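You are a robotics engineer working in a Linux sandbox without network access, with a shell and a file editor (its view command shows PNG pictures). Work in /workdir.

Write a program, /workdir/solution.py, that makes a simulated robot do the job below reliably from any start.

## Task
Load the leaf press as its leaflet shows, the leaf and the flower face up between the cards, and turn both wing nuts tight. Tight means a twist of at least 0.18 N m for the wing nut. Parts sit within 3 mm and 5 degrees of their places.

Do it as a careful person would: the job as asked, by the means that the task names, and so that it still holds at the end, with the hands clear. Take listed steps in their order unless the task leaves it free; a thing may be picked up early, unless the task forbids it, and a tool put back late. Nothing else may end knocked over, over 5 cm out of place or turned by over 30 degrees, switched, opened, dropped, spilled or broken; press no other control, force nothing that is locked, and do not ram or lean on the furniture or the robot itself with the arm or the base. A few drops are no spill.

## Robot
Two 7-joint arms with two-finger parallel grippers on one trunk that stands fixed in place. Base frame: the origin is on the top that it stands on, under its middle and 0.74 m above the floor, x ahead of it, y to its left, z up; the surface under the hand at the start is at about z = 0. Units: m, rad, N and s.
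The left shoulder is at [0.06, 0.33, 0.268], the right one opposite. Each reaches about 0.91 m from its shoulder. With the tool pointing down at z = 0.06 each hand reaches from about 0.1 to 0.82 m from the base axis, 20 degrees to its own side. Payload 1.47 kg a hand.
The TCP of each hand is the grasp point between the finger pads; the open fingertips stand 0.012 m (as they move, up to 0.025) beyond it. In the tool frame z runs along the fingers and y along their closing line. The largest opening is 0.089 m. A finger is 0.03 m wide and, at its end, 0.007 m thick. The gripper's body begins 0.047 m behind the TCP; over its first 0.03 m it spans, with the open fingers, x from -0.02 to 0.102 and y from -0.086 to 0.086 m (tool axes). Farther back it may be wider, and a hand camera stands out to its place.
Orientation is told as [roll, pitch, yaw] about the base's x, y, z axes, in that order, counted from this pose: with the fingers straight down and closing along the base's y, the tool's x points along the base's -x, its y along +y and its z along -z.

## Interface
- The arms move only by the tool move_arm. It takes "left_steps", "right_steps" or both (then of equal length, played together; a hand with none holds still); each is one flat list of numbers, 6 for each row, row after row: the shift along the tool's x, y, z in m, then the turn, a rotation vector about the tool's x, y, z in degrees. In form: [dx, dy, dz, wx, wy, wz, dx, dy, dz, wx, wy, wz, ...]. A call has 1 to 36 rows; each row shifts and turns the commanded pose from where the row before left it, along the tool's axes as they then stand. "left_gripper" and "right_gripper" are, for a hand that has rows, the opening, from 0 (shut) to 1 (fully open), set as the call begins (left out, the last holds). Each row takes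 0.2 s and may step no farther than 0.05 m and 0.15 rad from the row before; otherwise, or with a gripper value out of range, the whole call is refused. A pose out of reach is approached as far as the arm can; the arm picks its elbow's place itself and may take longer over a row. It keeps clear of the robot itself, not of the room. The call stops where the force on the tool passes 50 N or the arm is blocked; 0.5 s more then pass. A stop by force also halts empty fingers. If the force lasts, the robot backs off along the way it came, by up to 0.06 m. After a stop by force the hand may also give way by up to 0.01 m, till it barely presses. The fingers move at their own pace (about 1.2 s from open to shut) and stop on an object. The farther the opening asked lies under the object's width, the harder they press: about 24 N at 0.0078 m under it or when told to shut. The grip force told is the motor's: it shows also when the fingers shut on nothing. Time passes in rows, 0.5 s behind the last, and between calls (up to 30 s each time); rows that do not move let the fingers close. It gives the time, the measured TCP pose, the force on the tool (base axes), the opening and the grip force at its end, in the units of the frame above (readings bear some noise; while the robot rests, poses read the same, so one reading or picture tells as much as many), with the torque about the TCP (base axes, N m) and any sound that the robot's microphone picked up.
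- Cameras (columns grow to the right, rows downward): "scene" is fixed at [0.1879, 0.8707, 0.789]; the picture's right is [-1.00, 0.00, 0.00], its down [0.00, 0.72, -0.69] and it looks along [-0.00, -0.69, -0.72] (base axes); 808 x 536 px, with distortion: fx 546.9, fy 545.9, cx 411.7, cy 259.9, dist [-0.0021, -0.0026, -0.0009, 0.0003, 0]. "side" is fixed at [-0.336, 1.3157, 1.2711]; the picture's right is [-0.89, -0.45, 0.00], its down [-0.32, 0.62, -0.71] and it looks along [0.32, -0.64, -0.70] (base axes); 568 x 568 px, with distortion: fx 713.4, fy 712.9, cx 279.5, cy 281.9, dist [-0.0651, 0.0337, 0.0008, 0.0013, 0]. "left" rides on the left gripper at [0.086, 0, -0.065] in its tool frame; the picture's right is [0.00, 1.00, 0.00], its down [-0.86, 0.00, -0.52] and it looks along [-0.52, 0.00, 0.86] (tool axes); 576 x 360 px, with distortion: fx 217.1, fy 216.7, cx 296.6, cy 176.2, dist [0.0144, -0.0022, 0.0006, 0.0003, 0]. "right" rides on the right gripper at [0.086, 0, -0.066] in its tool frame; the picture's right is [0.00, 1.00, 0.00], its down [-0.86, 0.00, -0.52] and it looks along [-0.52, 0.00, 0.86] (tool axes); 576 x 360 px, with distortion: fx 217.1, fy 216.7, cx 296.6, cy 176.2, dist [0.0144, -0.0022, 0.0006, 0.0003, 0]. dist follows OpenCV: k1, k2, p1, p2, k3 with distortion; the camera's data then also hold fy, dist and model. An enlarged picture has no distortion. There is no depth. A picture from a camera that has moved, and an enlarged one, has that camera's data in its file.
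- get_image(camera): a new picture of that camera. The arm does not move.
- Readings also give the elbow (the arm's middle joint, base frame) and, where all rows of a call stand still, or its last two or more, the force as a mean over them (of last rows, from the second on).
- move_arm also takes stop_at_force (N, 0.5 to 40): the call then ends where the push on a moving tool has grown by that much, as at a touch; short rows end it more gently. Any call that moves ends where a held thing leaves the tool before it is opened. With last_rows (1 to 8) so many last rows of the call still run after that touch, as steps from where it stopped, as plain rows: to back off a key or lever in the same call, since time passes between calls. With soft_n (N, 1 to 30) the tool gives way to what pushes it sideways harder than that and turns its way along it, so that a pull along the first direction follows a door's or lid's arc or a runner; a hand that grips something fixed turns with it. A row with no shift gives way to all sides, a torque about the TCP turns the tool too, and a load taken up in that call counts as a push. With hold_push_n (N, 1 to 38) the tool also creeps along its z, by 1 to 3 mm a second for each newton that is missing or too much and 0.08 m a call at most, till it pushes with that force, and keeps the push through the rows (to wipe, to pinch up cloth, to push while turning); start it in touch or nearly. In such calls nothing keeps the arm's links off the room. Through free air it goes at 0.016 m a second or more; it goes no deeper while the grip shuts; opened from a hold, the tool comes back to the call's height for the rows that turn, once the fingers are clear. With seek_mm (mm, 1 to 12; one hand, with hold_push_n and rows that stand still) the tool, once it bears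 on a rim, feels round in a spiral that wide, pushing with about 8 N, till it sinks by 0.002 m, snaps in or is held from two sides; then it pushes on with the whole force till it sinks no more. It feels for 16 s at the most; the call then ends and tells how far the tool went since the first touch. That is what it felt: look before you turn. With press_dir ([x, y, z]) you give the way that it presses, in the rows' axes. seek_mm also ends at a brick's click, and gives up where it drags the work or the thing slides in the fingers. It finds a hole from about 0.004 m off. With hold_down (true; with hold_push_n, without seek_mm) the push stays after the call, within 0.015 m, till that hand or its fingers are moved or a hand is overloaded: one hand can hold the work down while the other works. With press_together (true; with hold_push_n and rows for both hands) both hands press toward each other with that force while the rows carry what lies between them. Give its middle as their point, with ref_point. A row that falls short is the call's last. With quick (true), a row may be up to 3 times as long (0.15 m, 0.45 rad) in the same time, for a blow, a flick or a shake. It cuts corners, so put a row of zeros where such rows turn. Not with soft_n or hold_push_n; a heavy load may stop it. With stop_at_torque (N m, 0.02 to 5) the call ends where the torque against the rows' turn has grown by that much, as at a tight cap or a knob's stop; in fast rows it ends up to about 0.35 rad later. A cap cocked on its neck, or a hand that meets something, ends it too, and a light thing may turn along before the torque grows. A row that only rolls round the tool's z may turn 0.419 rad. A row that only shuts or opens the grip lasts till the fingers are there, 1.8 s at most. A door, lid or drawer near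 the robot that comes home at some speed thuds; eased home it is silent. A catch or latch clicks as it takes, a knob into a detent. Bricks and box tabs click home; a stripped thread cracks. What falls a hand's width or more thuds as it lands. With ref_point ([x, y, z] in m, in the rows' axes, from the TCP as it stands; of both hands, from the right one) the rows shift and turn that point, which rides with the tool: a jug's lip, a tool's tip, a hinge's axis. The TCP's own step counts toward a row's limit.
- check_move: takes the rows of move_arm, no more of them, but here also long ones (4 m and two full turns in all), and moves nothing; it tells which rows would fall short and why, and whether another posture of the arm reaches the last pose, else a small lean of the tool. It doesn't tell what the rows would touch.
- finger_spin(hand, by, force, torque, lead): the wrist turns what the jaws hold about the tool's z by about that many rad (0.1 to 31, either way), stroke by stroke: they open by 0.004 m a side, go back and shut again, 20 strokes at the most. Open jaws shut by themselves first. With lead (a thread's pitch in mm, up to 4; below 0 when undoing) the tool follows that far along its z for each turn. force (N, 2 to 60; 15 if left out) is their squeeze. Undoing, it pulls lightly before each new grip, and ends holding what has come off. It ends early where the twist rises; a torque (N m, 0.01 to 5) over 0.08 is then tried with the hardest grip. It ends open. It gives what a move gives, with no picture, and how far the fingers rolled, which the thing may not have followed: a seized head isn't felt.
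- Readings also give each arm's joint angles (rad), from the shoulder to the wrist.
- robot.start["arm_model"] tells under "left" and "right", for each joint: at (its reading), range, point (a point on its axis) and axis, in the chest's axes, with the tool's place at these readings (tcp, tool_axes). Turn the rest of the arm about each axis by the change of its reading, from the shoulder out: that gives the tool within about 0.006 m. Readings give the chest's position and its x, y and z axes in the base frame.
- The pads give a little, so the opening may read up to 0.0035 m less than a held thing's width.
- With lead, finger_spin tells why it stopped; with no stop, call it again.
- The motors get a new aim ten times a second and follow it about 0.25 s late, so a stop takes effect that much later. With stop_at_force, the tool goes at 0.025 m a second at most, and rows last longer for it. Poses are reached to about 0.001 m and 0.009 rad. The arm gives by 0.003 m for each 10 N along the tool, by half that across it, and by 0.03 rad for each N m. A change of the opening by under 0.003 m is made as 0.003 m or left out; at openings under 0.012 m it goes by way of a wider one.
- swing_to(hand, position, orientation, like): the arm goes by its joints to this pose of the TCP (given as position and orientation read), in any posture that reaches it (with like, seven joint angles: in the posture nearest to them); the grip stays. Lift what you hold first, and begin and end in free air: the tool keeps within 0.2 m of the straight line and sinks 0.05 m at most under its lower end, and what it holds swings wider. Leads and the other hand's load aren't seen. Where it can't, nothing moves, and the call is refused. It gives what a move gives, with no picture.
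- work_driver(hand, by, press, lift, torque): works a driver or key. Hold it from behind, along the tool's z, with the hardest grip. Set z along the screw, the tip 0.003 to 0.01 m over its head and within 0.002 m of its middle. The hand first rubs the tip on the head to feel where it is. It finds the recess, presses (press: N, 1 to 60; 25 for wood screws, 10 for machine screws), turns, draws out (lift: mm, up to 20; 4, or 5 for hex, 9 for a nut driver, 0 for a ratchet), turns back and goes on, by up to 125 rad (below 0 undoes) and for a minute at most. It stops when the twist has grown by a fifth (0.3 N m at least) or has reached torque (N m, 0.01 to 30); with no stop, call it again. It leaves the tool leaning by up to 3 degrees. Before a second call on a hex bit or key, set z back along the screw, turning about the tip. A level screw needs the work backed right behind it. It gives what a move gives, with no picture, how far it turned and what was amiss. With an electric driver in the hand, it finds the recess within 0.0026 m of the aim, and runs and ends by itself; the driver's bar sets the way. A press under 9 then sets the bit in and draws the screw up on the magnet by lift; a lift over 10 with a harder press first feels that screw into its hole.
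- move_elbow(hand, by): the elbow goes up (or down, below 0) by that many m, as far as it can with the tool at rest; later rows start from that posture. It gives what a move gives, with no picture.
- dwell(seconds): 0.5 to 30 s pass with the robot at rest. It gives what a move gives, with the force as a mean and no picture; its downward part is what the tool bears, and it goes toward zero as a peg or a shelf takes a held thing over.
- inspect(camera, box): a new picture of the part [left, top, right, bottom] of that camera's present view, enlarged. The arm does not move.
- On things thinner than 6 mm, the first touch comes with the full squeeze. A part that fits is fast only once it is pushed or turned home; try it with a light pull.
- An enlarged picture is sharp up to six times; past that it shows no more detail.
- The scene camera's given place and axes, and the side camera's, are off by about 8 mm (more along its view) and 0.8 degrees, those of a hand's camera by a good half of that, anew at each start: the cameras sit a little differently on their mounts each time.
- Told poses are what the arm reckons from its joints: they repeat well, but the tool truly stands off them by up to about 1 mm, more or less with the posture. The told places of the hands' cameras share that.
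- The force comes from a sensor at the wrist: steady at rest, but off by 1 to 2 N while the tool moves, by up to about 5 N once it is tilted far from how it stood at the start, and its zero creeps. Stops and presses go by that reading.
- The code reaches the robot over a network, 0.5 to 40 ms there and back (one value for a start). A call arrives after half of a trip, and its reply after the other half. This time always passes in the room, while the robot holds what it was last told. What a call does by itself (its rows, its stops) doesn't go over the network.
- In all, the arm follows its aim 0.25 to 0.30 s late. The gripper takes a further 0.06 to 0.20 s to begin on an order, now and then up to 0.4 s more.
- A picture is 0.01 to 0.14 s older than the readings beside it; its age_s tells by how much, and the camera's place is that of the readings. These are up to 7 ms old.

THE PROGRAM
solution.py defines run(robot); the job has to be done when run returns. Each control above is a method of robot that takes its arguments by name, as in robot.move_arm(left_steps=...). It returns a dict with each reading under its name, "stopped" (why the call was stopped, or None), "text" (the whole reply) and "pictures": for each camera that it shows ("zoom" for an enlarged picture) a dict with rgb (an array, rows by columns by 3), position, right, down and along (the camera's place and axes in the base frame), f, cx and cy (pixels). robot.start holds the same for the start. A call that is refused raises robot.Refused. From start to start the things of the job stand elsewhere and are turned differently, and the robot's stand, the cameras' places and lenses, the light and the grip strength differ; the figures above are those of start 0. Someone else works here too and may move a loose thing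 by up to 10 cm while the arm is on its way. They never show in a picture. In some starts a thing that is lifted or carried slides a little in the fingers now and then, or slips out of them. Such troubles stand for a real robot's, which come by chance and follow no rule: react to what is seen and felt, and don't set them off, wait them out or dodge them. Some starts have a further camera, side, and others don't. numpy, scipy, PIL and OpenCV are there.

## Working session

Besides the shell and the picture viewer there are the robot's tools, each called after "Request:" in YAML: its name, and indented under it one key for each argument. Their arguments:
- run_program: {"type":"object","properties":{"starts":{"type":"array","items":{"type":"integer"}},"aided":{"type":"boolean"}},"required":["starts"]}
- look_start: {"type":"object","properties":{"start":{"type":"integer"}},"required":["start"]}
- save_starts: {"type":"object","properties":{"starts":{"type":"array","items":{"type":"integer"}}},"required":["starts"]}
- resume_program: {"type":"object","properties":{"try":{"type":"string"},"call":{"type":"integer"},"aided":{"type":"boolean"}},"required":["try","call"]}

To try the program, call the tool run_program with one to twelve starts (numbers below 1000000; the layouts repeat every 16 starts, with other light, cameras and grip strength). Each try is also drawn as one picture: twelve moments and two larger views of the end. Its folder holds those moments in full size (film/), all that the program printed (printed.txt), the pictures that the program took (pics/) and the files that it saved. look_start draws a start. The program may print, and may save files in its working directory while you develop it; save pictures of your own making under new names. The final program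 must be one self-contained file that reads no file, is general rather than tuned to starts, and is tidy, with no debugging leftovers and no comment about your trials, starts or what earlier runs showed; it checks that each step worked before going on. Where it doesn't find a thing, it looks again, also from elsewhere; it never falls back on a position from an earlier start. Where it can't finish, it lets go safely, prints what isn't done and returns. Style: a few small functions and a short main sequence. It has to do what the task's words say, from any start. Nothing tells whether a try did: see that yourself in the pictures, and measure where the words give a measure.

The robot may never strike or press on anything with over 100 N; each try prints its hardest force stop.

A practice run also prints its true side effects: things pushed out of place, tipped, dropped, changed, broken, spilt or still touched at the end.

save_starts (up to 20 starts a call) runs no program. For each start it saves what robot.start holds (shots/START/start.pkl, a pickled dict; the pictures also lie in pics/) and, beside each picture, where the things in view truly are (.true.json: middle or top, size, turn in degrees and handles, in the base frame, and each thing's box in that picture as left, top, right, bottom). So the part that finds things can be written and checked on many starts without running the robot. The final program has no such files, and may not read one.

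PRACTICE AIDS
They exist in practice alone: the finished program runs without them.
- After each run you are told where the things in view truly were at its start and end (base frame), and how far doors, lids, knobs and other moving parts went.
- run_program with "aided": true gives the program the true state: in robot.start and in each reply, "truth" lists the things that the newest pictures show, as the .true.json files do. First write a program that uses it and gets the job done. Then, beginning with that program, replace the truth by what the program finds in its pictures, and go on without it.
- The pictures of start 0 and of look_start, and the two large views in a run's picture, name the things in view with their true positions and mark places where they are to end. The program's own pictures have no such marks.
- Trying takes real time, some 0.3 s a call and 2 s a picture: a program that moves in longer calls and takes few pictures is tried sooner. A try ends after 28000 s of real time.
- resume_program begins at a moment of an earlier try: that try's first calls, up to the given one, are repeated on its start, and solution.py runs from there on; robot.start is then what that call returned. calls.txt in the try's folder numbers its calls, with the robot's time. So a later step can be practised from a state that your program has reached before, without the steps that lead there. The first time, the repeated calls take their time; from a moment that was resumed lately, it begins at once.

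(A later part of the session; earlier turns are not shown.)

```bash
cd /workdir/dev && cat src/a_base.py src/c_arm.py src/f_main.py src/z_debug.py
```

```text
"""Load the leaf press (card, leaf, card, flower, card, top board) and turn both wing nuts tight.

Everything is found with the hand cameras. Poses are 4 x 4 matrices in the base frame. A slab's frame lies
in the middle of its top face with x along it; a nut's lies in its bottom face with x along its wings.
"""
from collections import Counter
from contextlib import suppress
from copy import copy
from dataclasses import dataclass
from functools import cache
from itertools import product

import cv2
import numpy as np
from numpy.linalg import inv, norm
from scipy.optimize import least_squares, minimize
from scipy.spatial.transform import Rotation

PI = np.pi
ORDER = ("card", "leaf", "card", "flower", "card", "board")
SIZE = {"base": (0.21, 0.072, 0.015), "board": (0.2, 0.056, 0.012), "card": (0.2, 0.056, 0.004),
        "leaf": (0.2, 0.056, 0.003), "flower": (0.2, 0.056, 0.003), "rail": (0.014, 0.076, 0.014)}
# brightness and warmth of colour against the table's, as tones() gives them
TONES = (("wood", 0.22, 0.145), ("wood", 0.45, 0.055), ("wood", 0.65, -0.02), ("leaf", 0.75, -0.25),
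         ("flower", 0.5, -0.6), ("table", 0, 0.01), ("rest", 0.2, -0.03), ("grey", 0, -0.25), ("blue", -0.1, -0.6))
SLAB_VIEW = (0.26, 0.12)
REST_TOP, RAIL_X = 0.014, 0.06
STUD_X, STUD_TOP, STUD_TIP_RADIUS, HOLE_RADIUS = 0.086, 0.054, 0.002, 0.0039
HUB_RADIUS, HUB_HEIGHT, NUT_SPAN, WING_THICKNESS = 0.007, 0.009, 0.033, 0.003
WING_OUTLINE = np.array([(6.5, 2.8), (13, 5), (16.5, 11.3), (16, 15.8), (12.7, 17.8), (9.5, 16.2), (5.8, 9.3)]) / 1000
NUT_DROOP, NUT_ROLL = 0.56, 0.34  # a lying nut may tip over onto both wings, or roll onto one, by these angles
FINE_CELL = 0.0003
FINE_AXIS = np.arange(-150, 151) * FINE_CELL
BRUSH = cv2.getStructuringElement(cv2.MORPH_ELLIPSE, (13, 13))
NUT_BLOCK, STUD_BLOCK = (0.034, 0.034), (0.01, 0.01)
FULL_OPENING, GRIP_DEPTH = 0.089, 0.0068
COLUMN_BERTH = 0.1  # a load keeps this far from the axis of an arm's column
LEAFLET_LEAN = 0.68  # a leaflet's face goes back by this share of its height
LANE_X = 0.29  # between the arms' columns and the leaflet a hand can turn with its load
CARRY_HEIGHT, NUT_CARRY_HEIGHT, LOOK_HEIGHT, SURVEY_HEIGHT = 0.086, 0.11, 0.15, 0.33
TIGHT_TWIST, LEAST_TWIST, MOST_STROKES = 0.32, 0.23, 20
TRIES = 20


class Mishap(Exception):
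    """A step did not go as expected; look again and retry."""


class Unfinished(Exception):
    """The job cannot be finished."""


@dataclass(eq=False)
class Thing:
    kind: str
    pose: np.ndarray


# ---------------------------------------------------------------- geometry

def wrap(angle):
    return (angle + PI) % (2 * PI) - PI


def rigid(shift=(0, 0, 0), turn=(0, 0, 0)):
    pose = np.eye(4)
    pose[:3, :3], pose[:3, 3] = Rotation.from_rotvec(turn).as_matrix(), shift
    return pose


def flat(x, y, z, yaw=0.0):
    return rigid((x, y, z), (0, 0, yaw))


def yaw_of(pose):
    return np.arctan2(pose[1, 0], pose[0, 0])


def apply(pose, points):
    return np.asarray(points) @ pose[:3, :3].T + pose[:3, 3]


def apart(a, b):
    """Distance between two poses, seen from above."""
    return norm(a[:2, 3] - b[:2, 3])


def facing(pose, direction):
    """The pose, turned end for end if need be so that its x points rather along the direction."""
    return pose if pose[:3, 0] @ direction >= 0 else pose @ flat(0, 0, 0, PI)


def hand(x, y, z, azimuth=0.0, lean=0.0):
    """A hand pointing down with its camera toward the azimuth; leaning raises the camera."""
    return flat(x, y, z, azimuth) @ rigid(turn=(PI, 0, 0)) @ rigid(turn=(0, lean, 0))


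def split(pose):
    """A hand's pose as x, y, z, azimuth and its tilt about and across the azimuth."""
    axis = np.cross((0, 0, -1), pose[:3, 2])
    tilt = axis * np.arctan2(norm(axis), -pose[2, 2]) / max(norm(axis), 1e-12)
    azimuth = yaw_of(rigid(turn=-tilt) @ pose)
    return np.r_[pose[:3, 3], azimuth, apply(flat(0, 0, 0, -azimuth), tilt)[:2]]


def join(q):
    return flat(*q[:4]) @ rigid(turn=(q[4], q[5], 0)) @ hand(0, 0, 0)


def between(waypoints, step, turn):
    """Poses along the waypoints (as from split), at most a step and a turn apart."""
    poses = []
    for a, b in zip(waypoints, waypoints[1:]):
        count = int(np.ceil(max(norm((b - a)[:3]) / step, norm((b - a)[3:]) / turn)))
        poses += [join(a + (b - a) * (i + 1) / count) for i in range(count)]
    return poses


def nut_middle(pose):
    return apply(pose, (0, 0, HUB_RADIUS))


def fingertip(opening):
    """How far the fingertips stand beyond the TCP."""
    return np.interp(opening, (0, 0.014, 0.033, 0.056, 0.07, 0.089), (0.0244, 0.0253, 0.0245, 0.0218, 0.0187, 0.012))


def hand_points(opening):
    """Points that fill the fingers, knuckles, body, camera and wrist, in the tool frame."""
    gap, tip, knuckle = opening / 2, fingertip(opening), 0.055 + 0.35 * opening
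    boxes = [((-0.015, 0.015), (gap, gap + 0.007), (tip - 0.007, tip)),
             ((-0.015, 0.015), (gap, gap + 0.015), (-0.02, tip - 0.007)),
             ((-0.015, 0.015), (0, knuckle), (-0.08, -0.04)),
             ((-0.037, 0.037), (0, 0.052), (-0.185, -0.047)),
             ((0.03, 0.108), (0, 0.022), (-0.1, -0.06)),
             ((-0.057, -0.035), (0, 0.025), (-0.12, -0.082)),
             ((-0.05, 0.05), (0, 0.05), (-0.3, -0.185))]
    half = np.vstack([list(product(*[np.linspace(*span, 3) for span in box])) for box in boxes])
    return np.vstack([half, half * (1, -1, 1)])


# ---------------------------------------------------------------- arms

class Arm:
    """One arm with its hand camera. It keeps track of the commanded pose, so that goals can be given as poses."""

    def __init__(self, robot, side):
        self.robot, self.side, self.state = robot, side, robot.start
        self.sign = 1 if side == "left" else -1
        self.foot = np.array(robot.start["arm_model"][side]["point"][0][:2])
        self.lens = robot.start["pictures"][side]
        self.aim = self.pose()
        self.mount = inv(self.aim) @ camera_pose(self.lens)
        self.lane_span = (-0.6, 0.6)
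        self.calibrated = self.parked = False
        self.table_tone = None
        self.taken_from, self.idle_moment = None, 0.0

    def read(self, name):
        return self.state[f"{self.side}_{name}"]

    def pose(self):
        turn = Rotation.from_euler("xyz", self.read("orientation")).as_rotvec()
        return rigid(self.read("position"), turn) @ np.diag([-1.0, 1, -1, 1])

    def bearing(self, point):
        return np.arctan2(point[1] - self.foot[1], point[0] - self.foot[0])

    def radius(self, pose):
        return norm(pose[:2, 3] - self.foot)

    def twist(self, pose):
        """About how far the wrist is turned from the middle of its range at this pose."""
        q = split(pose)
        return wrap(q[3] - self.bearing(q))

    def unwound(self, pose, twist=0.0):
        """The pose as from split, with the azimuth counted the way the wrist turns."""
        q = split(pose)
        q[3] = self.bearing(q) + twist + wrap(self.twist(pose) - twist)
        return q

    def here(self):
        return self.unwound(self.aim, self.sign * self.read("joint angles")[6])

    def rows(self, poses):
        steps = [inv(a) @ b for a, b in zip([self.aim] + poses, poses)]
        return [float(value) for step in steps
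                for value in (*step[:3, 3], *Rotation.from_matrix(step[:3, :3]).as_rotvec(degrees=True))]

    def error(self, pose):
        error = split(pose) - split(self.pose())
        error[3] = wrap(error[3])
        return error

    def resync(self, slack=1.0):
        """Bring the tracked pose within the arm's accuracy of the measured one."""
        limit = slack * np.array([0.00055] * 3 + [0.006] * 3)
        self.aim = join(split(self.pose()) + np.clip(self.error(self.aim), -limit, limit))

    def follow(self, poses, **options):
        """Move along the poses. True if a stop asked for in the options ended the move early."""
        self.parked = False
        for first in range(0, len(poses), 36):
            part = poses[first:first + 36]
            self.state = self.robot.move_arm(**{f"{self.side}_steps": self.rows(part)}, **options)
            self.aim = part[-1]
            self.resync()
            stopped = self.state["stopped"] or ""
            note(self, options)
            if "asked" in stopped:
                return True
            if stopped or "out of reach" in self.state["text"]:
                reason = stopped.split(";")[0].split(": ")[-1] or "out of reach"
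                raise Mishap(f"the {self.side} arm stopped short ({reason})")
        return False

    def go(self, goal):
        self.follow(between([self.here(), self.unwound(goal)], 0.035, 0.13) + [goal] * 2)

    def settle(self, goal):
        """Go to the goal as exactly as the arm can."""
        for _ in range(4):
            self.go(goal)
            error = abs(self.error(goal))
            if error[:3].max() < 0.0006 and error[3] < 0.005:
                break
            self.resync(0.6)

    def feel(self, shift, force=5.0, step=0.0015):
        """Shift the hand slowly, stopping at a touch. Gives the distance that is left."""
        start, goal = self.here(), rigid(shift) @ self.aim
        touched = self.follow(between([start, start + (*shift, 0, 0, 0)], step, 0.1), stop_at_force=force)
        return max(self.error(goal)[:3] @ shift / norm(shift), 0.0) if touched else 0.0

    def rise(self, by):
        self.go(flat(0, 0, by) @ self.aim)

    def yielding(self):
        """The commanded pose, shifted to give way to the sideways force."""
        return flat(*0.00012 * np.array(self.read("contact_force")[:2]), 0) @ self.aim

    def ease(self):
        """Take the push off what the hand bears on."""
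        for _ in range(4):
            push = self.read("contact_force")[2]
            if push > 3.5:
                self.follow([flat(0, 0, 0.00028 * (push - 2)) @ self.yielding()] * 3)

    def grip(self, opening):
        self.idle_moment = self.read("moment")[2]
        self.follow([self.aim], **{f"{self.side}_gripper": float(min(opening / FULL_OPENING, 1))})

    def holds(self):
        return self.read("gripper_force") > 4 and self.read("grip_width") > 0.0008

    def route(self, goal, height):
        """Waypoints to the goal at a safe height; long ways and wide turns lead along the lane."""
        start, end = self.here(), self.unwound(goal)
        up, over = start.copy(), end.copy()
        up[2], over[2] = max(start[2], min(height, LOOK_HEIGHT)), max(end[2], height)
        if norm((end - start)[:2]) < 0.1 and norm((end - start)[3:]) < 0.45:
            return [start, up, over, end]
        level = np.r_[up[:4], end[4:] * (norm(end[4:]) < 0.6)]
        lane = [np.r_[LANE_X, np.clip(q[1], *self.lane_span), q[2:4], level[4:]] for q in (up, over)]
        for q in lane:
            q[3] = np.clip(q[3], self.bearing(q) - 2.7, self.bearing(q) + 2.7)
        return [start, up, level, *lane, over, end]

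    def reaches(self, goal):
        poses = between(self.route(goal, LOOK_HEIGHT), 0.15, 0.6)[-36:] or [goal]
        try:
            return "fall short" not in self.robot.check_move(**{f"{self.side}_steps": self.rows(poses)})["text"]
        except self.robot.Refused:
            return False

    def travel(self, goal, height=LOOK_HEIGHT):
        self.follow(between(self.route(goal, height)[:-1], 0.035, 0.13))
        if abs(self.read("joint angles")[2]) > 0.35 and self.aim[2, 3] > 0.12 and not self.holds():
            self.straighten()
        self.go(goal)

    def straighten(self):
        """Bring the elbow back over the line from the arm's column to the hand."""
        joints, q = self.read("joint angles"), self.here()
        like = [-self.sign * self.bearing(q), 0, 0, joints[3], 0, joints[5], self.sign * (q[3] - self.bearing(q))]
        try:
            self.state = self.robot.swing_to(hand=self.side, position=self.read("position"),
                                             orientation=self.read("orientation"), like=[float(a) for a in like])
        except self.robot.Refused:
            return
        self.aim = self.pose()

    def retreat(self):
        """Lift the hand clear and bring it to the lane, from wherever it was stopped."""
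        with suppress(Mishap):
            self.rise(max(LOOK_HEIGHT - self.aim[2, 3], 0))
        if self.aim[2, 3] > 0.1:
            self.go(flat(LANE_X - self.aim[0, 3], 0, 0) @ self.aim)

    def park(self):
        if not self.parked:
            self.travel(hand(0.285, self.sign * 0.72, SURVEY_HEIGHT + 0.02, self.sign), SURVEY_HEIGHT)
            self.parked = True

    def look(self, pose=None, size=None):
        """The camera's whole view, or an enlarged one of a rectangle of this size about a pose."""
        frame = np.array(self.lens["rgb"].shape[1::-1])
        box = np.r_[0, 0, frame]
        if pose is not None:
            corners = np.array(list(product((-0.5, 0.5), (-0.5, 0.5), (0,)))) * (*size, 0)
            seen = apply(inv(self.pose() @ self.mount) @ pose, corners)
            pixels = self.lens["f"] * seen[:, :2] / seen[:, 2:] + (self.lens["cx"], self.lens["cy"])
            half = frame / 2 * np.clip((np.ptp(pixels, axis=0) / frame).max(), 1 / 6, 1)
            middle = np.clip((pixels.min(0) + pixels.max(0)) / 2, half, frame - half)
            box = np.r_[middle - half, middle + half]
        reply = self.robot.inspect(camera=self.side, box=[int(value) for value in box])
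        return keep(View(reply["pictures"]["zoom"], self), reply)


def first_look(bench):
    for arm in bench.arms:
        arm.park()
    survey(bench)
    return True


def clear_hands(bench):
    let_go(bench)
    for arm in bench.arms:
        arm.park()
    return True


def run(robot):
    bench = Bench(robot)
    try:
        persist(bench, "finding the parts", first_look)
        persist(bench, "making room", make_room)
        for number, kind in enumerate(ORDER, 1):
            persist(bench, f"layer {number} ({kind})", add_layer, kind)
        for number, end in enumerate((1, -1), 1):
            persist(bench, f"wing nut {number}", add_nut, end)
    except Unfinished as step:
        print(f"Not done: {step} and all after it.")
    with suppress(Mishap, robot.Refused):
        clear_hands(bench)


import pickle, os
np.set_printoptions(precision=4,suppress=True,linewidth=200)
VIEWS=[]
def fmt(a):
    if isinstance(a,(float,np.floating)): return '%.4g'%a
    if isinstance(a,(list,tuple)): return '['+' '.join(fmt(x) for x in a)+']'
    return str(a)
def log(*a):
    with open('log.txt','a') as f: f.write(' '.join(fmt(x) for x in a)+'\n')
def note(arm,options):
    r=arm.state; ex=[l[:200] for l in r['text'].split('\n') if not l.startswith(('t:','left_','right_','chest','stopped','head pan','stops so far')) and 'joints allow' not in l]
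    if r['stopped'] or ex or arm.read('elbow')[2]<0.33: log(' *',r['t'],arm.side,split(arm.pose()),arm.read('contact_force'),'elb',arm.read('elbow')[2],(r['stopped'] or '')[:130],ex)
def VERSUS(views,pose):
    c=apply(pose,(0,0,-0.002)); near=[t for v in views for t in getattr(v,'truth',[]) if t['size'][0] in (0.2,0.21) and norm(np.array(t['centre'][:2])-c[:2])<0.03]
    if not near: return ''
    t=min(near,key=lambda t:norm(np.array(t['centre'])-c)); d=(apply(pose,(0,0,-t['size'][2]/2))-t['centre'])*1e3
    return 'err(%.0f %.0f %.0f) tilt %d'%(*d,t['tilt'])
def keep(v,reply):
    v.truth=reply.get('truth',[])
    VIEWS.append(dict(rgb=v.rgb.astype(np.uint8),f=v.focal,c=v.centre,tool=v.tool,mount=v.arm.mount,side=v.arm.side,tone=v.arm.table_tone,t=v.arm.state['t'],truth=v.truth)); log('pic',len(VIEWS)-1); pickle.dump(VIEWS[-1],open('v%03d.pkl'%(len(VIEWS)-1),'wb')); return v
def checkpoint(bench):
    t=max(a.state['t'] for a in bench.arms)
    d={k:v for k,v in bench.__dict__.items() if k not in('arms','things','press')}; d['things']=[(t_.kind,t_.pose) for t_ in bench.things]; d['press']=bench.press.pose
    d['arms']=[{k:v for k,v in a.__dict__.items() if k not in('robot','state')} for a in bench.arms]
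    pickle.dump(d,open('cp_%d_%d.pkl'%(len(bench.stack),len(bench.tight)),'wb'))
def restore(robot,path):
    d=pickle.load(open(path,'rb')); b=Bench.__new__(Bench); b.__dict__.update(d); b.things=[Thing(*t) for t in d['things']]; b.press=Thing('base',d['press']); b.arms=[]
    for s in d['arms']:
        a=Arm.__new__(Arm); a.__dict__.update(s); a.robot=robot; a.state=robot.dwell(seconds=0.5); a.resync(); b.arms.append(a)
    return b
def TRUTH(arm):
    p=arm.pose()[:2,3]
    return [(t['centre'][:2], t['yaw']) for t in arm.state.get('truth',[]) if t['name'] == 'press base' or t['name']=='wing nut' and norm(p-t['centre'][:2])<0.03]
```

```bash
cd /workdir/dev && sed -n 1,330p src/d_job.py
```

```text
# ---------------------------------------------------------------- the workplace

class Bench:
    """The arms and what is known of the things on the table."""

    def __init__(self, robot):
        self.arms = [Arm(robot, "left"), Arm(robot, "right")]
        self.things = []  # what lies about loose
        self.slots = []  # where layers lay on their rests
        self.press = self.leaflets = None
        self.stack = []
        self.tight = []  # the ends of the press (1, -1) whose nuts are done
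        self.in_doubt = False  # whether the layer last taken may have reached the press
        self.tried = Counter()
        self.surveys = 0

    @property
    def stack_top(self):
        return SIZE["base"][2] + sum(SIZE[kind][2] for kind in self.stack)

    @property
    def rails(self):
        return [Thing("rail", slot @ flat(x, 0, 0)) for slot in self.slots for x in (RAIL_X, -RAIL_X)]

    def stud(self, end):
        return apply(self.press.pose, (end * STUD_X, 0, STUD_TOP - SIZE["base"][2]))

    def place_stud(self, end, point):
        """Move the press's pose so that a stud stands at the point. It pivots about a nut that is tight."""
        way = end * (point - self.stud(-end)) if -end in self.tight else self.press.pose[:3, 0]
        self.press.pose = flat(*point[:2], SIZE["base"][2], np.arctan2(way[1], way[0])) @ flat(-end * STUD_X, 0, 0)

    def loose(self, kind):
        """The things of a kind that are not yet part of the press."""
        if kind == "nut":
            def fitted(pose):
                return pose[2, 3] > 0.03 and any(apart(pose, flat(*self.stud(end))) < 0.03 for end in self.tight)
        else:
            def fitted(pose):
                return self.stack[-1:] == [kind] and apart(pose, self.press.pose) < 0.03
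        return [thing for thing in self.things if thing.kind == kind and not fitted(thing.pose)]

    def slot_of(self, slab):
        """The slot of the rests on which the thing lies squarely, if any."""
        return next((slot for slot in self.slots if slab.kind != "nut" and apart(slot, slab.pose) < 0.012
                     and abs(slot[:3, 0] @ slab.pose[:3, 0]) > 0.99), None)

    def use(self, arm):
        for other in self.arms:
            if other is not arm:
                other.park()

    def blocks(self, skip):
        """The top face and the size of all that is known to stand on the table, but for one thing."""
        blocks = [(flat(*nut_middle(thing.pose) + (0, 0, 0.01)), NUT_BLOCK) if thing.kind == "nut"
                  else (thing.pose, SIZE[thing.kind]) for thing in self.things + self.rails if thing is not skip]
        if skip is not self.press:
            blocks += [(self.press.pose, SIZE["base"])]
            top = flat(0, 0, self.stack_top - SIZE["base"][2]) @ self.press.pose
            blocks += [(top, SIZE[kind]) for kind in self.stack[-1:]]
            blocks += [(flat(*self.stud(end) + (0, 0, 0.01)), NUT_BLOCK) if end in self.tight
                       else (flat(*self.stud(end)), STUD_BLOCK) for end in (1, -1)]
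        return blocks

    def clearances(self, points, skip):
        """For each block and point, how far the point lies beside the block and how far above it."""
        poses, sizes = zip(*[(inv(pose), size[:2]) for pose, size in self.blocks(skip)])
        local = np.array([apply(pose, points) for pose in poses])
        return (abs(local[..., :2]) - np.array(sizes)[:, None] / 2).max(2), local[..., 2]

    def leeway(self, points):
        """How far the points stay in front of the leaflets, which lean back."""
        beside = abs(points[:, 1:2] - self.leaflets[:, 1]) < 0.03
        return (np.where(beside, self.leaflets[:, 0], 1).min(1) + LEAFLET_LEAN * points[:, 2] - points[:, 0]).min()

    def gaps(self, points, skip=None):
        """How far the points stay from the leaflets and from each known thing."""
        return np.r_[self.leeway(points), np.maximum(*self.clearances(points, skip)).min(1)]

    def clash(self, points, skip):
        """By how much the points would have to rise to clear the table and what stands on it."""
        beside, above = self.clearances(points, skip)
        return -above[beside < 0.0025].min(initial=points[:, 2].min())

    def crowding(self, pose, opening, skip=None):
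        """A cost for how near the hand comes to other things at this pose."""
        gaps = self.gaps(apply(pose, hand_points(opening)), skip)
        return 0.5 * np.maximum(0.018 - gaps, 0).sum() + 4.5 * np.maximum(-gaps, 0).sum()

    def choose(self, options, purpose):
        """Of (cost, poses, plan) take the cheapest whose poses one arm reaches, and clear the way for that arm.
        Choices that were made before for the same purpose count as dearer."""
        ranked = []
        for (cost, poses, plan), arm in product(options, self.arms):
            twists, radii = [abs(arm.twist(pose)) for pose in poses], np.array([arm.radius(pose) for pose in poses])
            if cost < np.inf and max(twists) < 2.97 and radii.max() < 0.71:
                key = (purpose, *np.round(split(poses[0]) / (0.03, 0.03, 1, 0.7, 0.2, 0.2)))
                cost += 0.002 * max(twists) + 0.15 * max(max(twists) - 2.85, 0)
                cost += 0.02 * abs(radii - 0.42).max() + 0.002 * arm.parked
                cost += 0.1 * max(0.25 - min(norm(pose[:2, 3] - arm.foot * (1, -1)) for pose in poses), 0)
                cost += 0.004 * self.tried[key] ** 2 + 0.001 * self.tried[purpose, arm.side]
                ranked.append((cost, key, arm, poses, plan))
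        checked = {}

        def reached(arm, pose):
            if (arm, pose.tobytes()) not in checked:
                self.use(arm)
                checked[arm, pose.tobytes()] = self.leeway(apply(pose, hand_points(0.05))) > -0.01 and arm.reaches(pose)
            return checked[arm, pose.tobytes()]

        for _, key, arm, poses, plan in sorted(ranked, key=lambda item: item[0]):
            if all(reached(arm, pose) for pose in poses):
                self.use(arm)
                self.tried.update([key, (purpose, arm.side)])
                log('choose',purpose,arm.side,_,split(poses[0]),len(checked))
                return arm, plan
        raise Mishap(f"no hand reaches to {purpose}")


def survey(bench):
    """Look over the table from high up, each time from other places, and list what lies there."""
    x, shift, lean = ((0.36, 0, 0.17), (0.4, 0.09, 0.22), (0.31, -0.07, 0.17))[bench.surveys % 3]
    bench.surveys += 1
    views = []
    for arm in bench.arms:
        bench.use(arm)
        for y in (0.05, 0.3, 0.55):
            arm.travel(hand(x, arm.sign * y + shift, SURVEY_HEIGHT - 0.02, 0, lean), SURVEY_HEIGHT - 0.02)
            arm.grip(FULL_OPENING)
            views.append(arm.look())
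        arm.table_tone = table_tone(views[-3:])
    for arm in bench.arms:
        if not arm.calibrated:
            calibrate(bench, arm, find_slabs(views, "card", (0.017,), 0.75))
    find_press(bench, views)
    if not bench.slots:
        bench.leaflets = find_leaflets(views)
    list_things(bench, views)
    if not bench.slots:
        bench.slots = [flat(*thing.pose[:2, 3], REST_TOP, yaw_of(thing.pose)) for thing in bench.things
                       if thing.kind not in ("board", "nut")]
        sideways = [thing.pose[1, 3] for thing in bench.things + [bench.press]]
        for arm in bench.arms:
            arm.lane_span = (min(sideways) + 0.1, max(sideways) - 0.1)
    log('survey',' '.join('%s %.2f(%d,%d,%d)'%(s.kind,getattr(s,'score',0),*s.pose[:2,3]*1e3,np.degrees(yaw_of(s.pose))) for s in bench.things+[bench.press]))


def find_press(bench, views):
    """Find the bare base, or the top layer near to where the press stood. If it is hidden, it has not moved."""
    kind = (["base"] + bench.stack)[-1]
    slabs = [slab for slab in find_slabs(views, kind, (bench.stack_top,), 0.75) if is_kind(slab, kind)
             and (bench.press is None or apart(slab.pose, bench.press.pose) < 0.12)]
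    if slabs:
        pose = flat(*slabs[0].pose[:2, 3], SIZE["base"][2], yaw_of(slabs[0].pose))
        bench.press = Thing("base", facing(pose, bench.press.pose[:3, 0] if bench.stack else (1, 0, 0)))
    elif bench.press is None:
        raise Mishap("the press base was not seen")


def list_things(bench, views):
    """List the layers and nuts that are still wanted. Later on the layers may lie aslant or on one another."""
    wanted, slabs = Counter(ORDER[len(bench.stack):]), []
    if not bench.slots:
        slabs = find_slabs(views, "card", (0.017,), 0.75)
    elif wanted:
        low, high = bench.arms[0].lane_span
        slabs = [slab for slab in find_slabs(views, "card", (0.017, 0.045), 0.58)
                 if low - 0.22 < slab.pose[1, 3] < high + 0.22]
    nuts = [nut for nut in find_nuts(views, bench.press, bench.stack_top)
            if abs(nut.pose[1, 3] - bench.press.pose[1, 3]) < 0.33
            and not any(covers(slab, nut.pose, 0.005) for slab in slabs)]
    nuts += [thing for thing in bench.things if thing.kind == "nut" and thing.pose[2, 3] > 0.03 and not wanted
             and all(apart(thing.pose, nut.pose) > 0.022 for nut in nuts)]
    bench.things = [thing for thing in slabs + nuts if bench.leeway(thing.pose[None, :3, 3]) > 0]
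    bench.things = [slab for kind, count in wanted.items() for slab in bench.loose(kind)[:count]] + bench.loose("nut")


def calibrate(bench, arm, slabs):
    """Find how the hand's camera truly sits, by looking at a card or blotter from all sides."""
    slabs = [slab for slab in slabs if slab.kind in ("card", "leaf", "flower")][:5]
    if not slabs:
        raise Mishap("no card was seen")
    slab = min(slabs, key=lambda slab: abs(arm.radius(slab.pose) - 0.42) + 0.1 * (slab.kind != "card"))
    pose = flat(*slab.pose[:2, 3], REST_TOP + SIZE[slab.kind][2], yaw_of(slab.pose))
    bench.use(arm)
    views = []
    poses = [pose @ hand(0, 0, 0, turn) @ flat(-back, 0, -height) for turn in np.arange(4) * PI / 2
             for back, height in (((0, 0.08), (0.01, 0.16)) if round(turn / PI * 2) % 2 == 0 else ((0.06, 0.13),))]
    for goal in sorted(poses, key=lambda goal: round(arm.twist(goal), 1)):
        if abs(arm.twist(goal)) < 2.85 and arm.reaches(goal):
            arm.travel(goal)
            views.append(arm.look(pose, SLAB_VIEW))
    if len(views) < 3:
        raise Mishap("the card cannot be seen from enough sides")
    arm.mount, arm.calibrated = solve_mount(views, Thing(slab.kind, pose)), True


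def persist(bench, what, step, *arguments):
    """Repeat a step until it reports that it is done; after a mishap let go, and look over the table again."""
    look_again = False
    for _ in range(TRIES):
        try:
            if look_again:
                let_go(bench)
                survey(bench)
            look_again = False
            if step(bench, *arguments):
                log('DONE',what,bench.arms[0].state['t'],bench.arms[1].state['t'])
                checkpoint(bench)
                return
        except Mishap as mishap:
            print(f"{what}: {mishap}; looking again"); log("MISHAP",what,mishap)
            look_again = True
    raise Unfinished(what)


def let_go(bench):
    """Put back what a hand still holds, and lift the hands clear."""
    for arm in bench.arms:
        origin, arm.taken_from = arm.taken_from, None
        if origin is not None and arm.holds():
            put_down(arm, origin)
        elif not arm.parked:
            arm.ease()
            arm.grip(arm.read("grip_width") + 0.008)
            arm.retreat()


# ---------------------------------------------------------------- taking and putting

def take(arm, goal, width, spare, margin=0.012, probe=0.0, slack=0.004, graze=False):
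    """Bring the open fingers down to the goal and close them on something of this width, give or take the slack.
    They may stop short of the goal by the spare distance, on what it lies on, and they probe for that deeper.
    To graze, they stay in touch with it as they close."""
    arm.grip(min(width + margin, FULL_OPENING))
    approach = goal[:3, 2]
    arm.go(rigid(-0.07 * approach) @ goal)
    if arm.feel(0.035 * approach, 6, 0.004):
        raise Mishap("something is in the hand's way")
    arm.settle(rigid(-0.035 * approach) @ goal)
    growth = fingertip(width) - fingertip(width + margin)
    deeper = growth + probe if probe else 0
    short = arm.feel((0.035 + deeper) * approach)
    if short > deeper + spare:
        raise Mishap("the fingers came down on something")
    if not (graze and short):
        back = max(growth - 0.0004, 0.001) if short else 0
        arm.go(rigid(-max(back, deeper - short) * approach) @ arm.aim)
    with suppress(Mishap):
        arm.grip(max(width - 1.5 * slack, 0))
    arm.follow([arm.aim])
    log('took',arm.read('grip_width'),width,arm.read('gripper_force'),short,deeper,arm.read('contact_force'))
    if not arm.holds() or abs(arm.read("grip_width") - width) > slack:
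        raise Mishap("the fingers did not close on the part")
    arm.taken_from = arm.pose()


def carry(arm, goal):
    """Take the load to the goal: a nut over all the rest, a layer over the studs, the base just off the table."""
    width = arm.read("grip_width")
    arm.travel(goal, NUT_CARRY_HEIGHT if width < 0.04 else CARRY_HEIGHT if width < 0.065 else 0)
    if not arm.holds():
        raise Mishap("the part slipped out")


def release(arm):
    arm.taken_from = None
    arm.grip(arm.read("grip_width") + 0.012)
    arm.rise(max(CARRY_HEIGHT - arm.aim[2, 3], 0.04))


def put_down(arm, goal):
    """Carry the load over the goal, lower it until it is there or touches, and let go."""
    carry(arm, flat(0, 0, 0.03) @ goal)
    arm.feel((0, 0, -0.03), 4)
    release(arm)


def span(kind, grasp):
    """The slab's width between the fingers."""
    return abs(grasp[1:3, 1]) @ SIZE[kind][1:]


def edge_grasp(kind, offset, azimuth, lean, slant):
    """The hand's pose in a slab's frame, with the fingers on its long edges and the slab aslant between them."""
    _, width, thickness = SIZE[kind]
    depth = GRIP_DEPTH + (width * abs(np.sin(slant)) - thickness * np.cos(slant)) / 2
    tips = rigid((offset, 0, -thickness / 2), (-slant, 0, 0)) @ hand(0, 0, -depth, azimuth, lean)
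    return tips @ flat(0, 0, -fingertip(span(kind, tips)))


def slab_grasps(bench, slab, pose):
    """(cost, hand pose to take it, hand pose to lay it down) in the slab's frame, for the ways in which the
    fingers find room to take a slab that lies at the pose."""
    roll = np.arcsin(pose[2, 1])
    leans = (0, 0.26, -0.26) + ((0.52, -0.45) if SIZE[slab.kind][2] > 0.01 else ())
    slants = [np.copysign(slant, roll) for slant in (0, 0.15, 0.3, 0.42) if 0 <= abs(roll) - slant < 0.65]
    if 0.03 < abs(roll) < 0.46:
        slants.append(roll)
    for offset, azimuth, lean, slant in product(np.linspace(-0.09, 0.09, 13), (0, PI), leans, slants):
        grasp = edge_grasp(slab.kind, offset, azimuth, lean, slant)
        width = span(slab.kind, grasp)
        clash = bench.clash(apply(pose @ grasp, np.r_[hand_points(width), hand_points(width + 0.012)]), slab)
        bite = GRIP_DEPTH - clash - 0.02 * abs(roll - slant)
        if bite > 0.001:
            cost = 0.15 * abs(offset) + 0.03 * abs(lean) + 0.2 * slant ** 2 + 12 * max(0.003 - bite, 0)
            raised = flat(0, 0, max(clash, 0)) @ pose @ grasp
            yield (cost + bench.crowding(raised, width + 0.012, slab), grasp,
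                   edge_grasp(slab.kind, offset, azimuth, lean, 0))


def is_plain(grasp):
    return abs(grasp[0, 3]) < 1e-6 and grasp[2, 2] < -0.9999


def lookout(goal):
    """Where the hand stands to look at what it will take at the goal."""
    return goal @ flat(0, 0, -0.11)


def sight_slab(bench, arm, slab, goal):
    """Measure the slab's pose from above the goal and from a little to the side of that."""
    arm.travel(lookout(goal))
    arm.grip(FULL_OPENING)
    views = [arm.look(slab.pose, SLAB_VIEW)]
    asides = [flat(*side * 0.06 * goal[:2, 1], 0) @ lookout(goal) for side in (1, -1)]
    for aside in sorted(asides, key=lambda pose: abs(pose[1, 3] - bench.press.pose[1, 3])):
        if arm.radius(aside) > 0.2 and arm.reaches(aside):
            arm.go(aside)
            views.append(arm.look(slab.pose, SLAB_VIEW))
```

```bash
cd /workdir/dev && sed -n 331,620p src/d_job.py
```

```text
            break
    pose = fit_lying(views, slab)
    if pose is None:
        raise Mishap(f"the {slab.kind} is not where it was")
    slab.pose = pose


def take_slab(bench, arm, slab, grasp):
    """Look at the slab from close by, take it and lift it, away from a column that it may lie beside."""
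    for _ in range(3):
        before = slab.pose
        sight_slab(bench, arm, slab, before @ grasp)
        if apart(before, slab.pose) < 0.015:
            break
    arm.go(lookout(slab.pose @ grasp))
    take(arm, slab.pose @ grasp, span(slab.kind, grasp), GRIP_DEPTH - 0.0015, probe=0.002)
    outline = apply(slab.pose, slab_outline(slab.kind))
    off_column = min((point[:2] - other.foot for point in outline for other in bench.arms), key=norm)
    arm.go(flat(*off_column * max(COLUMN_BERTH / norm(off_column) - 1, 0), 0.01) @ arm.aim)
    arm.rise(0.01 if slab is bench.press else max(0.05 - outline[:, 2].min(), 0.01))


def shift_slab(bench, slab, places):
    """Move a slab to the best of (cost, pose) that can be reached, taking it wherever the fingers find room."""
    opening = SIZE[slab.kind][1] + 0.012
    options = [(cost + place_cost + bench.crowding(place @ level, opening, slab),
                [slab.pose @ grasp, lookout(slab.pose @ grasp), place @ level], (grasp, place, level))
               for cost, grasp, level in slab_grasps(bench, slab, slab.pose) for place_cost, place in places]
    arm, (grasp, place, level) = bench.choose(options, f"shift the {slab.kind}")
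    log('grasp',grasp[0,3],np.degrees(np.arcsin(grasp[2,1])))
    take_slab(bench, arm, slab, grasp)
    put_down(arm, place @ level)
    slab.pose = place


# ---------------------------------------------------------------- the press

def cramped(bench, pose):
    """By how much a press at this pose stands too near to the arms' columns or the trunk for the hands to work."""
    studs = apply(pose, [(STUD_X, 0, 0), (-STUD_X, 0, 0)])[:, :2]
    return max(0.16 - norm(studs, axis=1).min(),
               *[max(0.225 - arm.radius(pose), 0.2 - norm(studs - arm.foot, axis=1).min()) for arm in bench.arms], 0)


def make_room(bench):
    """Move the base a little if it stands where the hands cannot work on it."""
    if cramped(bench, bench.press.pose) < 0.02:
        return True
    places = []
    turns = np.linspace(-0.42, 0.42, 7)
    for dx, dy, turn in product(np.arange(-0.02, 0.11, 0.01), np.arange(-0.08, 0.09, 0.01), turns):
        pose = flat(dx, dy, 0) @ bench.press.pose @ flat(0, 0, 0, turn)
        if cramped(bench, pose) < 0.018:
            gaps = bench.gaps(apply(pose, slab_outline("base")), bench.press)
            if gaps.min() > 0.012:
                places.append((cramped(bench, pose) + np.maximum(0.035 - gaps, 0).sum() + 0.01 * abs(turn)
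                               + 0.2 * np.hypot(dx, dy) + 0.05 * (np.hypot(dx, dy) > 0.043), pose))
    if not places:
        return True
    places = sorted(places, key=lambda item: item[0])[:3]
    log('room',[(c,p[:2,3],yaw_of(p)) for c,p in places])
    shift_slab(bench, bench.press, places)
    bench.press.pose = facing(bench.press.pose, (1, 0, 0))
    return True


def sight_stud(bench, arm, end, reach):
    """Look at a stud's tip from where the hand stands, and move the press's pose to match."""
    stud = flat(*bench.stud(end))
    tip = find_disc(arm.look(stud, [2 * reach + 0.008] * 2), stud, STUD_TIP_RADIUS, reach)
    if tip is None:
        raise Mishap("the stud is not where it was")
    bench.place_stud(end, tip)


def sight_press(bench, arm, azimuth):
    """Measure the press's pose by the stud under the camera and the base's long edges. Gives the view."""
    press = bench.press
    arm.travel(hand(*press.pose[:2, 3], LOOK_HEIGHT - 0.02, azimuth))
    arm.grip(FULL_OPENING)
    view = arm.look(press.pose, SLAB_VIEW)
    end = 1 if arm.aim[:3, 0] @ press.pose[:3, 0] > 0 else -1
    sight_stud(bench, arm, end, 0.016)

    def about_stud(yaw):
        return flat(*bench.stud(end)[:2], SIZE["base"][2], yaw) @ flat(-end * STUD_X, 0, 0)

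    match, pose = best([fit_slab([view], about_stud(yaw), SIZE["base"], (0, 1, 0, 0, 0, 1), (0.0015, 0.0015))
                        for yaw in yaw_of(press.pose) + np.linspace(-0.07, 0.07, 15)])
    press.pose = about_stud(yaw_of(pose))
    log('press',match,press.pose[:2,3],np.degrees(yaw_of(press.pose)),(inv(pose)@press.pose)[1,3]*1e3)
    if match < 0.35:
        raise Mishap("the base's edges are not clear")
    return view


def seat_of(bench, kind):
    """The pose of the next layer once it lies in the press."""
    return flat(0, 0, bench.stack_top + SIZE[kind][2] - SIZE["base"][2]) @ bench.press.pose


def layer_is_in(bench, kind, turns=(0, PI)):
    """Whether the layer lies on top of the stack, with a stud through it at the end that the camera is over."""
    over = [(0, [bench.press.pose @ hand(0, 0, LOOK_HEIGHT - SIZE["base"][2], turn)], turn) for turn in turns]
    arm, turn = bench.choose(over, f"check layer {len(bench.stack) + 1}")
    view = sight_press(bench, arm, yaw_of(bench.press.pose) + turn)
    seat, xs = seat_of(bench, kind), np.linspace(-0.07, 0.07, 29)
    match, pose = fit_slab([view], seat, SIZE[kind], (1, 1, 1, 0, 0, 1), (0.002, 0.0015), bright=False)
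    outside, inside = [tones(view.patch(pose, xs, (-y, y))) for y in SIZE[kind][1] / 2 + np.array([0.0015, -0.0015])]
    stands_out = np.mean(abs(np.nanmedian(outside - inside, 0)) @ (1, 2)) > 0.125
    log('check',classify(view,seat,0.8).kind,match,np.mean(abs(np.nanmedian(outside - inside, 0)) @ (1, 2)),(inv(seat)@pose)[:3,3]*1e3)
    return (is_kind(classify(view, seat, 0.8), kind) and (stands_out or bool(bench.stack))
            and match > 0.4 and norm(pose[:3, 3] - seat[:3, 3]) < 0.008)


def pose_in_hand(arm, kind, guess):
    """The pose of the held layer in the tool frame, from its long edges and the hole under the camera."""
    end = np.sign(guess[0, 0])
    view = arm.look(arm.pose() @ guess @ flat(end * 0.06, 0, 0), (0.1, 0.08))
    match, pose = best([fit_slab([view], view.tool @ guess, (0.26, *SIZE[kind][1:]), (0, 1, 1, 0, 1, 1), reaches, False)
                        for reaches in ((0.002, 0.002), (0.008, 0.004, 0.002))])
    hole = find_disc(view, pose @ flat(end * STUD_X, 0, 0), HOLE_RADIUS, 0.015, hole=True)
    log('in hand',match,(inv(guess)@inv(view.tool)@pose)[:3,3]*1e3,Rotation.from_matrix((inv(guess)@inv(view.tool)@pose)[:3,:3]).as_rotvec()*1e3)
    if match < 0.5 or hole is None or abs(pose[2, 0]) > 0.08:
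        raise Mishap(f"the {kind} does not sit right in the fingers")
    return inv(view.tool) @ pose @ flat(apply(inv(pose), hole)[0] - end * STUD_X, 0, 0)


def thread_layer(bench, arm, kind, seat, held):
    """Lower the held layer over the studs until it or the fingertips meet the stack, and let go."""
    drop = STUD_TOP + 0.008 - bench.stack_top
    hover = flat(0, 0, drop) @ seat
    carry(arm, hover @ inv(held))
    for _ in range(2):
        held = pose_in_hand(arm, kind, held)
        arm.settle(hover @ inv(held))
        height = arm.feel((0, 0, -drop - 0.004), 4) - 0.004
        log('lowered',height,arm.read('contact_force'),arm.read('moment'))
        if -0.004 < height < 0.009:
            release(arm)
            return
        arm.go(hover @ inv(held))
    raise Mishap(f"the {kind} does not go over the studs")


def prospect(bench, slab, shift):
    """A cost for shifting a slab: for what it would run into, and for the best grasp that it would leave."""
    outline = apply(slab.pose, slab_outline(slab.kind))
    blocked = max(bench.clash(outline + share * shift, slab) for share in (0, 0.5, 1)) - bench.clash(outline, slab)
    if shift @ slab.pose[:3, 2] > 0.25 * norm(shift):
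        return 4 * blocked + 0.04
    return 4 * blocked + min([cost for cost, *_ in slab_grasps(bench, slab, rigid(shift) @ slab.pose)] + [0.1])


def nudges(bench, slab):
    """(cost, poses, plan) for shifting a slab with the shut fingers: pushing at an edge, or drawing it by its face."""
    half = np.array(SIZE[slab.kind]) / 2
    for (axis, distance), sign in product(((0, 0.03), (0, 0.055), (1, 0.022), (1, 0.045)), (1, -1)):
        way = flat(0, 0, 0, yaw_of(slab.pose))[:3, axis] * sign
        slope = way @ slab.pose[:3, 2]
        if slope < -0.15 or slope > 0.5 and distance > 0.03:
            continue
        cost = 0.035 + 0.1 * distance + prospect(bench, slab, distance * way)
        stand_off = (0.021, 0.013)[axis]
        for aside, turn in product((None, 0, 0.5, -0.5), (0, PI)):
            point = np.zeros(3)
            if aside is not None:
                point[axis], point[1 - axis] = -sign * half[axis], aside * half[1 - axis]
            contact = hand(*apply(slab.pose, point) + (0, 0, fingertip(0)), yaw_of(slab.pose) + turn)
            path = [rigid(along * way) @ contact for along in np.linspace(0, distance, 4)]
            if aside is None:
                if slope < 0.2:
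                    yield (cost + 0.015, [path[0], lookout(path[0]), path[-1]],
                           (draw_slab, slab, path[0], distance * way))
                continue
            path = [rigid(-stand_off * way) @ contact] + [rigid((0.006 - stand_off) * way) @ pose for pose in path]
            depth = min(-max(bench.clash(apply(pose, hand_points(0)), slab) for pose in path) - 0.0007, 0.012)
            if depth > 0.002:
                start, end = flat(0, 0, -depth) @ path[0], flat(0, 0, -depth) @ path[-1]
                yield (cost + 0.1 * abs(point[1 - axis]) + 3 * max(0.005 - depth, 0), [start, lookout(start), end],
                       (push_slab, slab, start, end[:3, 3] - start[:3, 3]))


def touch_down(arm, goal):
    """Bring the shut fingers down at the goal, to a little below it at most. Gives how far above it they touch."""
    arm.travel(lookout(goal))
    arm.grip(0)
    arm.go(flat(0, 0, 0.04) @ goal)
    return arm.feel((0, 0, -0.044), 3) - 0.004


def push_slab(bench, arm, slab, start, shift):
    height = touch_down(arm, start)
    if height > 0.004:
        raise Mishap("the fingers came down on something")
    arm.rise(max(-height - 0.001, 0) + 0.001)
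    arm.feel(shift, 8, 0.003)
    log('pushed',height,shift)
    arm.go(rigid(-0.3 * shift) @ arm.aim)
    arm.rise(0.07)
    slab.pose = rigid(0.8 * shift) @ slab.pose


def draw_slab(bench, arm, slab, start, shift):
    if touch_down(arm, start) < -0.0035:
        raise Mishap(f"the fingers did not meet the {slab.kind}")
    arm.follow([rigid(share * shift) @ arm.aim for share in np.linspace(0, 1, 30)], hold_push_n=5)
    log('drawn',shift,arm.read('contact_force'))
    arm.rise(0.07)
    slab.pose = rigid(0.8 * shift) @ slab.pose


def restage(bench, arm, slab):
    """Lay a slab on a free slot of the rests, where it can be taken by its middle."""
    free = [flat(0, 0, SIZE[slab.kind][2]) @ slot for slot in bench.slots if apart(slot, slab.pose) > 0.01]
    places = [(max(0.26 - min(other.radius(slot) for other in bench.arms), 0) / 5, slot @ flat(0, 0, 0, turn))
              for slot in free for turn in (0, PI) if bench.clash(apply(slot, slab_outline(slab.kind)), slab) < 0.001]
    shift_slab(bench, slab, places)


def load_slab(bench, arm, slab, grasp, turn):
    """Take the slab by its middle and lower it over the studs."""
    sight_press(bench, arm, split(seat_of(bench, slab.kind) @ flat(0, 0, 0, turn) @ grasp)[3])
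    take_slab(bench, arm, slab, grasp)
    bench.things.remove(slab)
    bench.in_doubt = True
    held = inv(arm.taken_from) @ slab.pose
    thread_layer(bench, arm, slab.kind, seat_of(bench, slab.kind) @ flat(0, 0, 0, turn), held)
    if not layer_is_in(bench, slab.kind):
        raise Mishap(f"the {slab.kind} does not lie in the press")
    bench.stack.append(slab.kind)
    bench.in_doubt = False


def loadings(bench, slab):
    """(cost, poses, plan) for taking a slab to the press, or else to a better place first."""
    hides_press = any(covers(bench.press, flat(*point), 0) for point in apply(slab.pose, slab_outline(slab.kind)))
    free_slot = len([thing for thing in bench.things if bench.slot_of(thing) is not None]) < len(bench.slots)
    for cost, grasp, _ in slab_grasps(bench, slab, slab.pose):
        poses = [slab.pose @ grasp, lookout(slab.pose @ grasp)]
        if is_plain(grasp) and not hides_press and slab.kind == ORDER[len(bench.stack)]:
            for turn, extra in ((0, 0), (PI, 0.06 * (slab.kind in ("leaf", "flower")))):
                goal = seat_of(bench, slab.kind) @ flat(0, 0, 0, turn) @ grasp
                yield cost + extra, poses + [goal, lookout(goal)], (load_slab, slab, grasp, turn)
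        elif free_slot:
            yield cost + (0.005 if bench.slot_of(slab) is None else 0.02), poses, (restage, slab)


def has_landed(bench, kind):
    """Whether a layer that was last seen in the fingers has come to lie in the press, over both studs."""
    try:
        return all(layer_is_in(bench, kind, (turn,)) for turn in (0, PI))
    except Mishap:
        if all(bench.slot_of(slab) is not None for slab in bench.loose(kind)):
            raise
        return False


def add_layer(bench, kind):
    """Work toward the next layer lying in the press. One that lies astray comes before those on the rests,
    and if none is to be seen, whatever else lies astray is cleared away."""
    count = len(bench.stack)
    landed, bench.in_doubt = bench.in_doubt and has_landed(bench, kind), False
    if landed:
        bench.things = [thing for thing in bench.things
                        if thing.kind != kind or apart(thing.pose, bench.press.pose) > 0.02]
        bench.stack.append(kind)
        return True
    slabs, options = bench.loose(kind), []
    strays = [slab for slab in slabs or bench.things
              if bench.slot_of(slab) is None and slab.kind in (kind, *ORDER[:-1])]
    for slab in strays[:1]:
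        goals = [hand(*slab.pose[:2, 3], 0.035, yaw_of(slab.pose) + turn) for turn in (0, PI)]
        arm, goal = bench.choose([(0, [lookout(goal)], goal) for goal in goals], f"look at the {slab.kind}")
        sight_slab(bench, arm, slab, goal)
        options += nudges(bench, slab)
    options += [option for slab in strays[:1] or slabs for option in loadings(bench, slab)]
    if not options:
        raise Mishap(f"no {kind} was seen where it can be taken")
    arm, (action, *details) = bench.choose(options, f"take layer {count + 1}")
    log('action',action.__name__)
    action(bench, arm, *details)
    return len(bench.stack) > count
```

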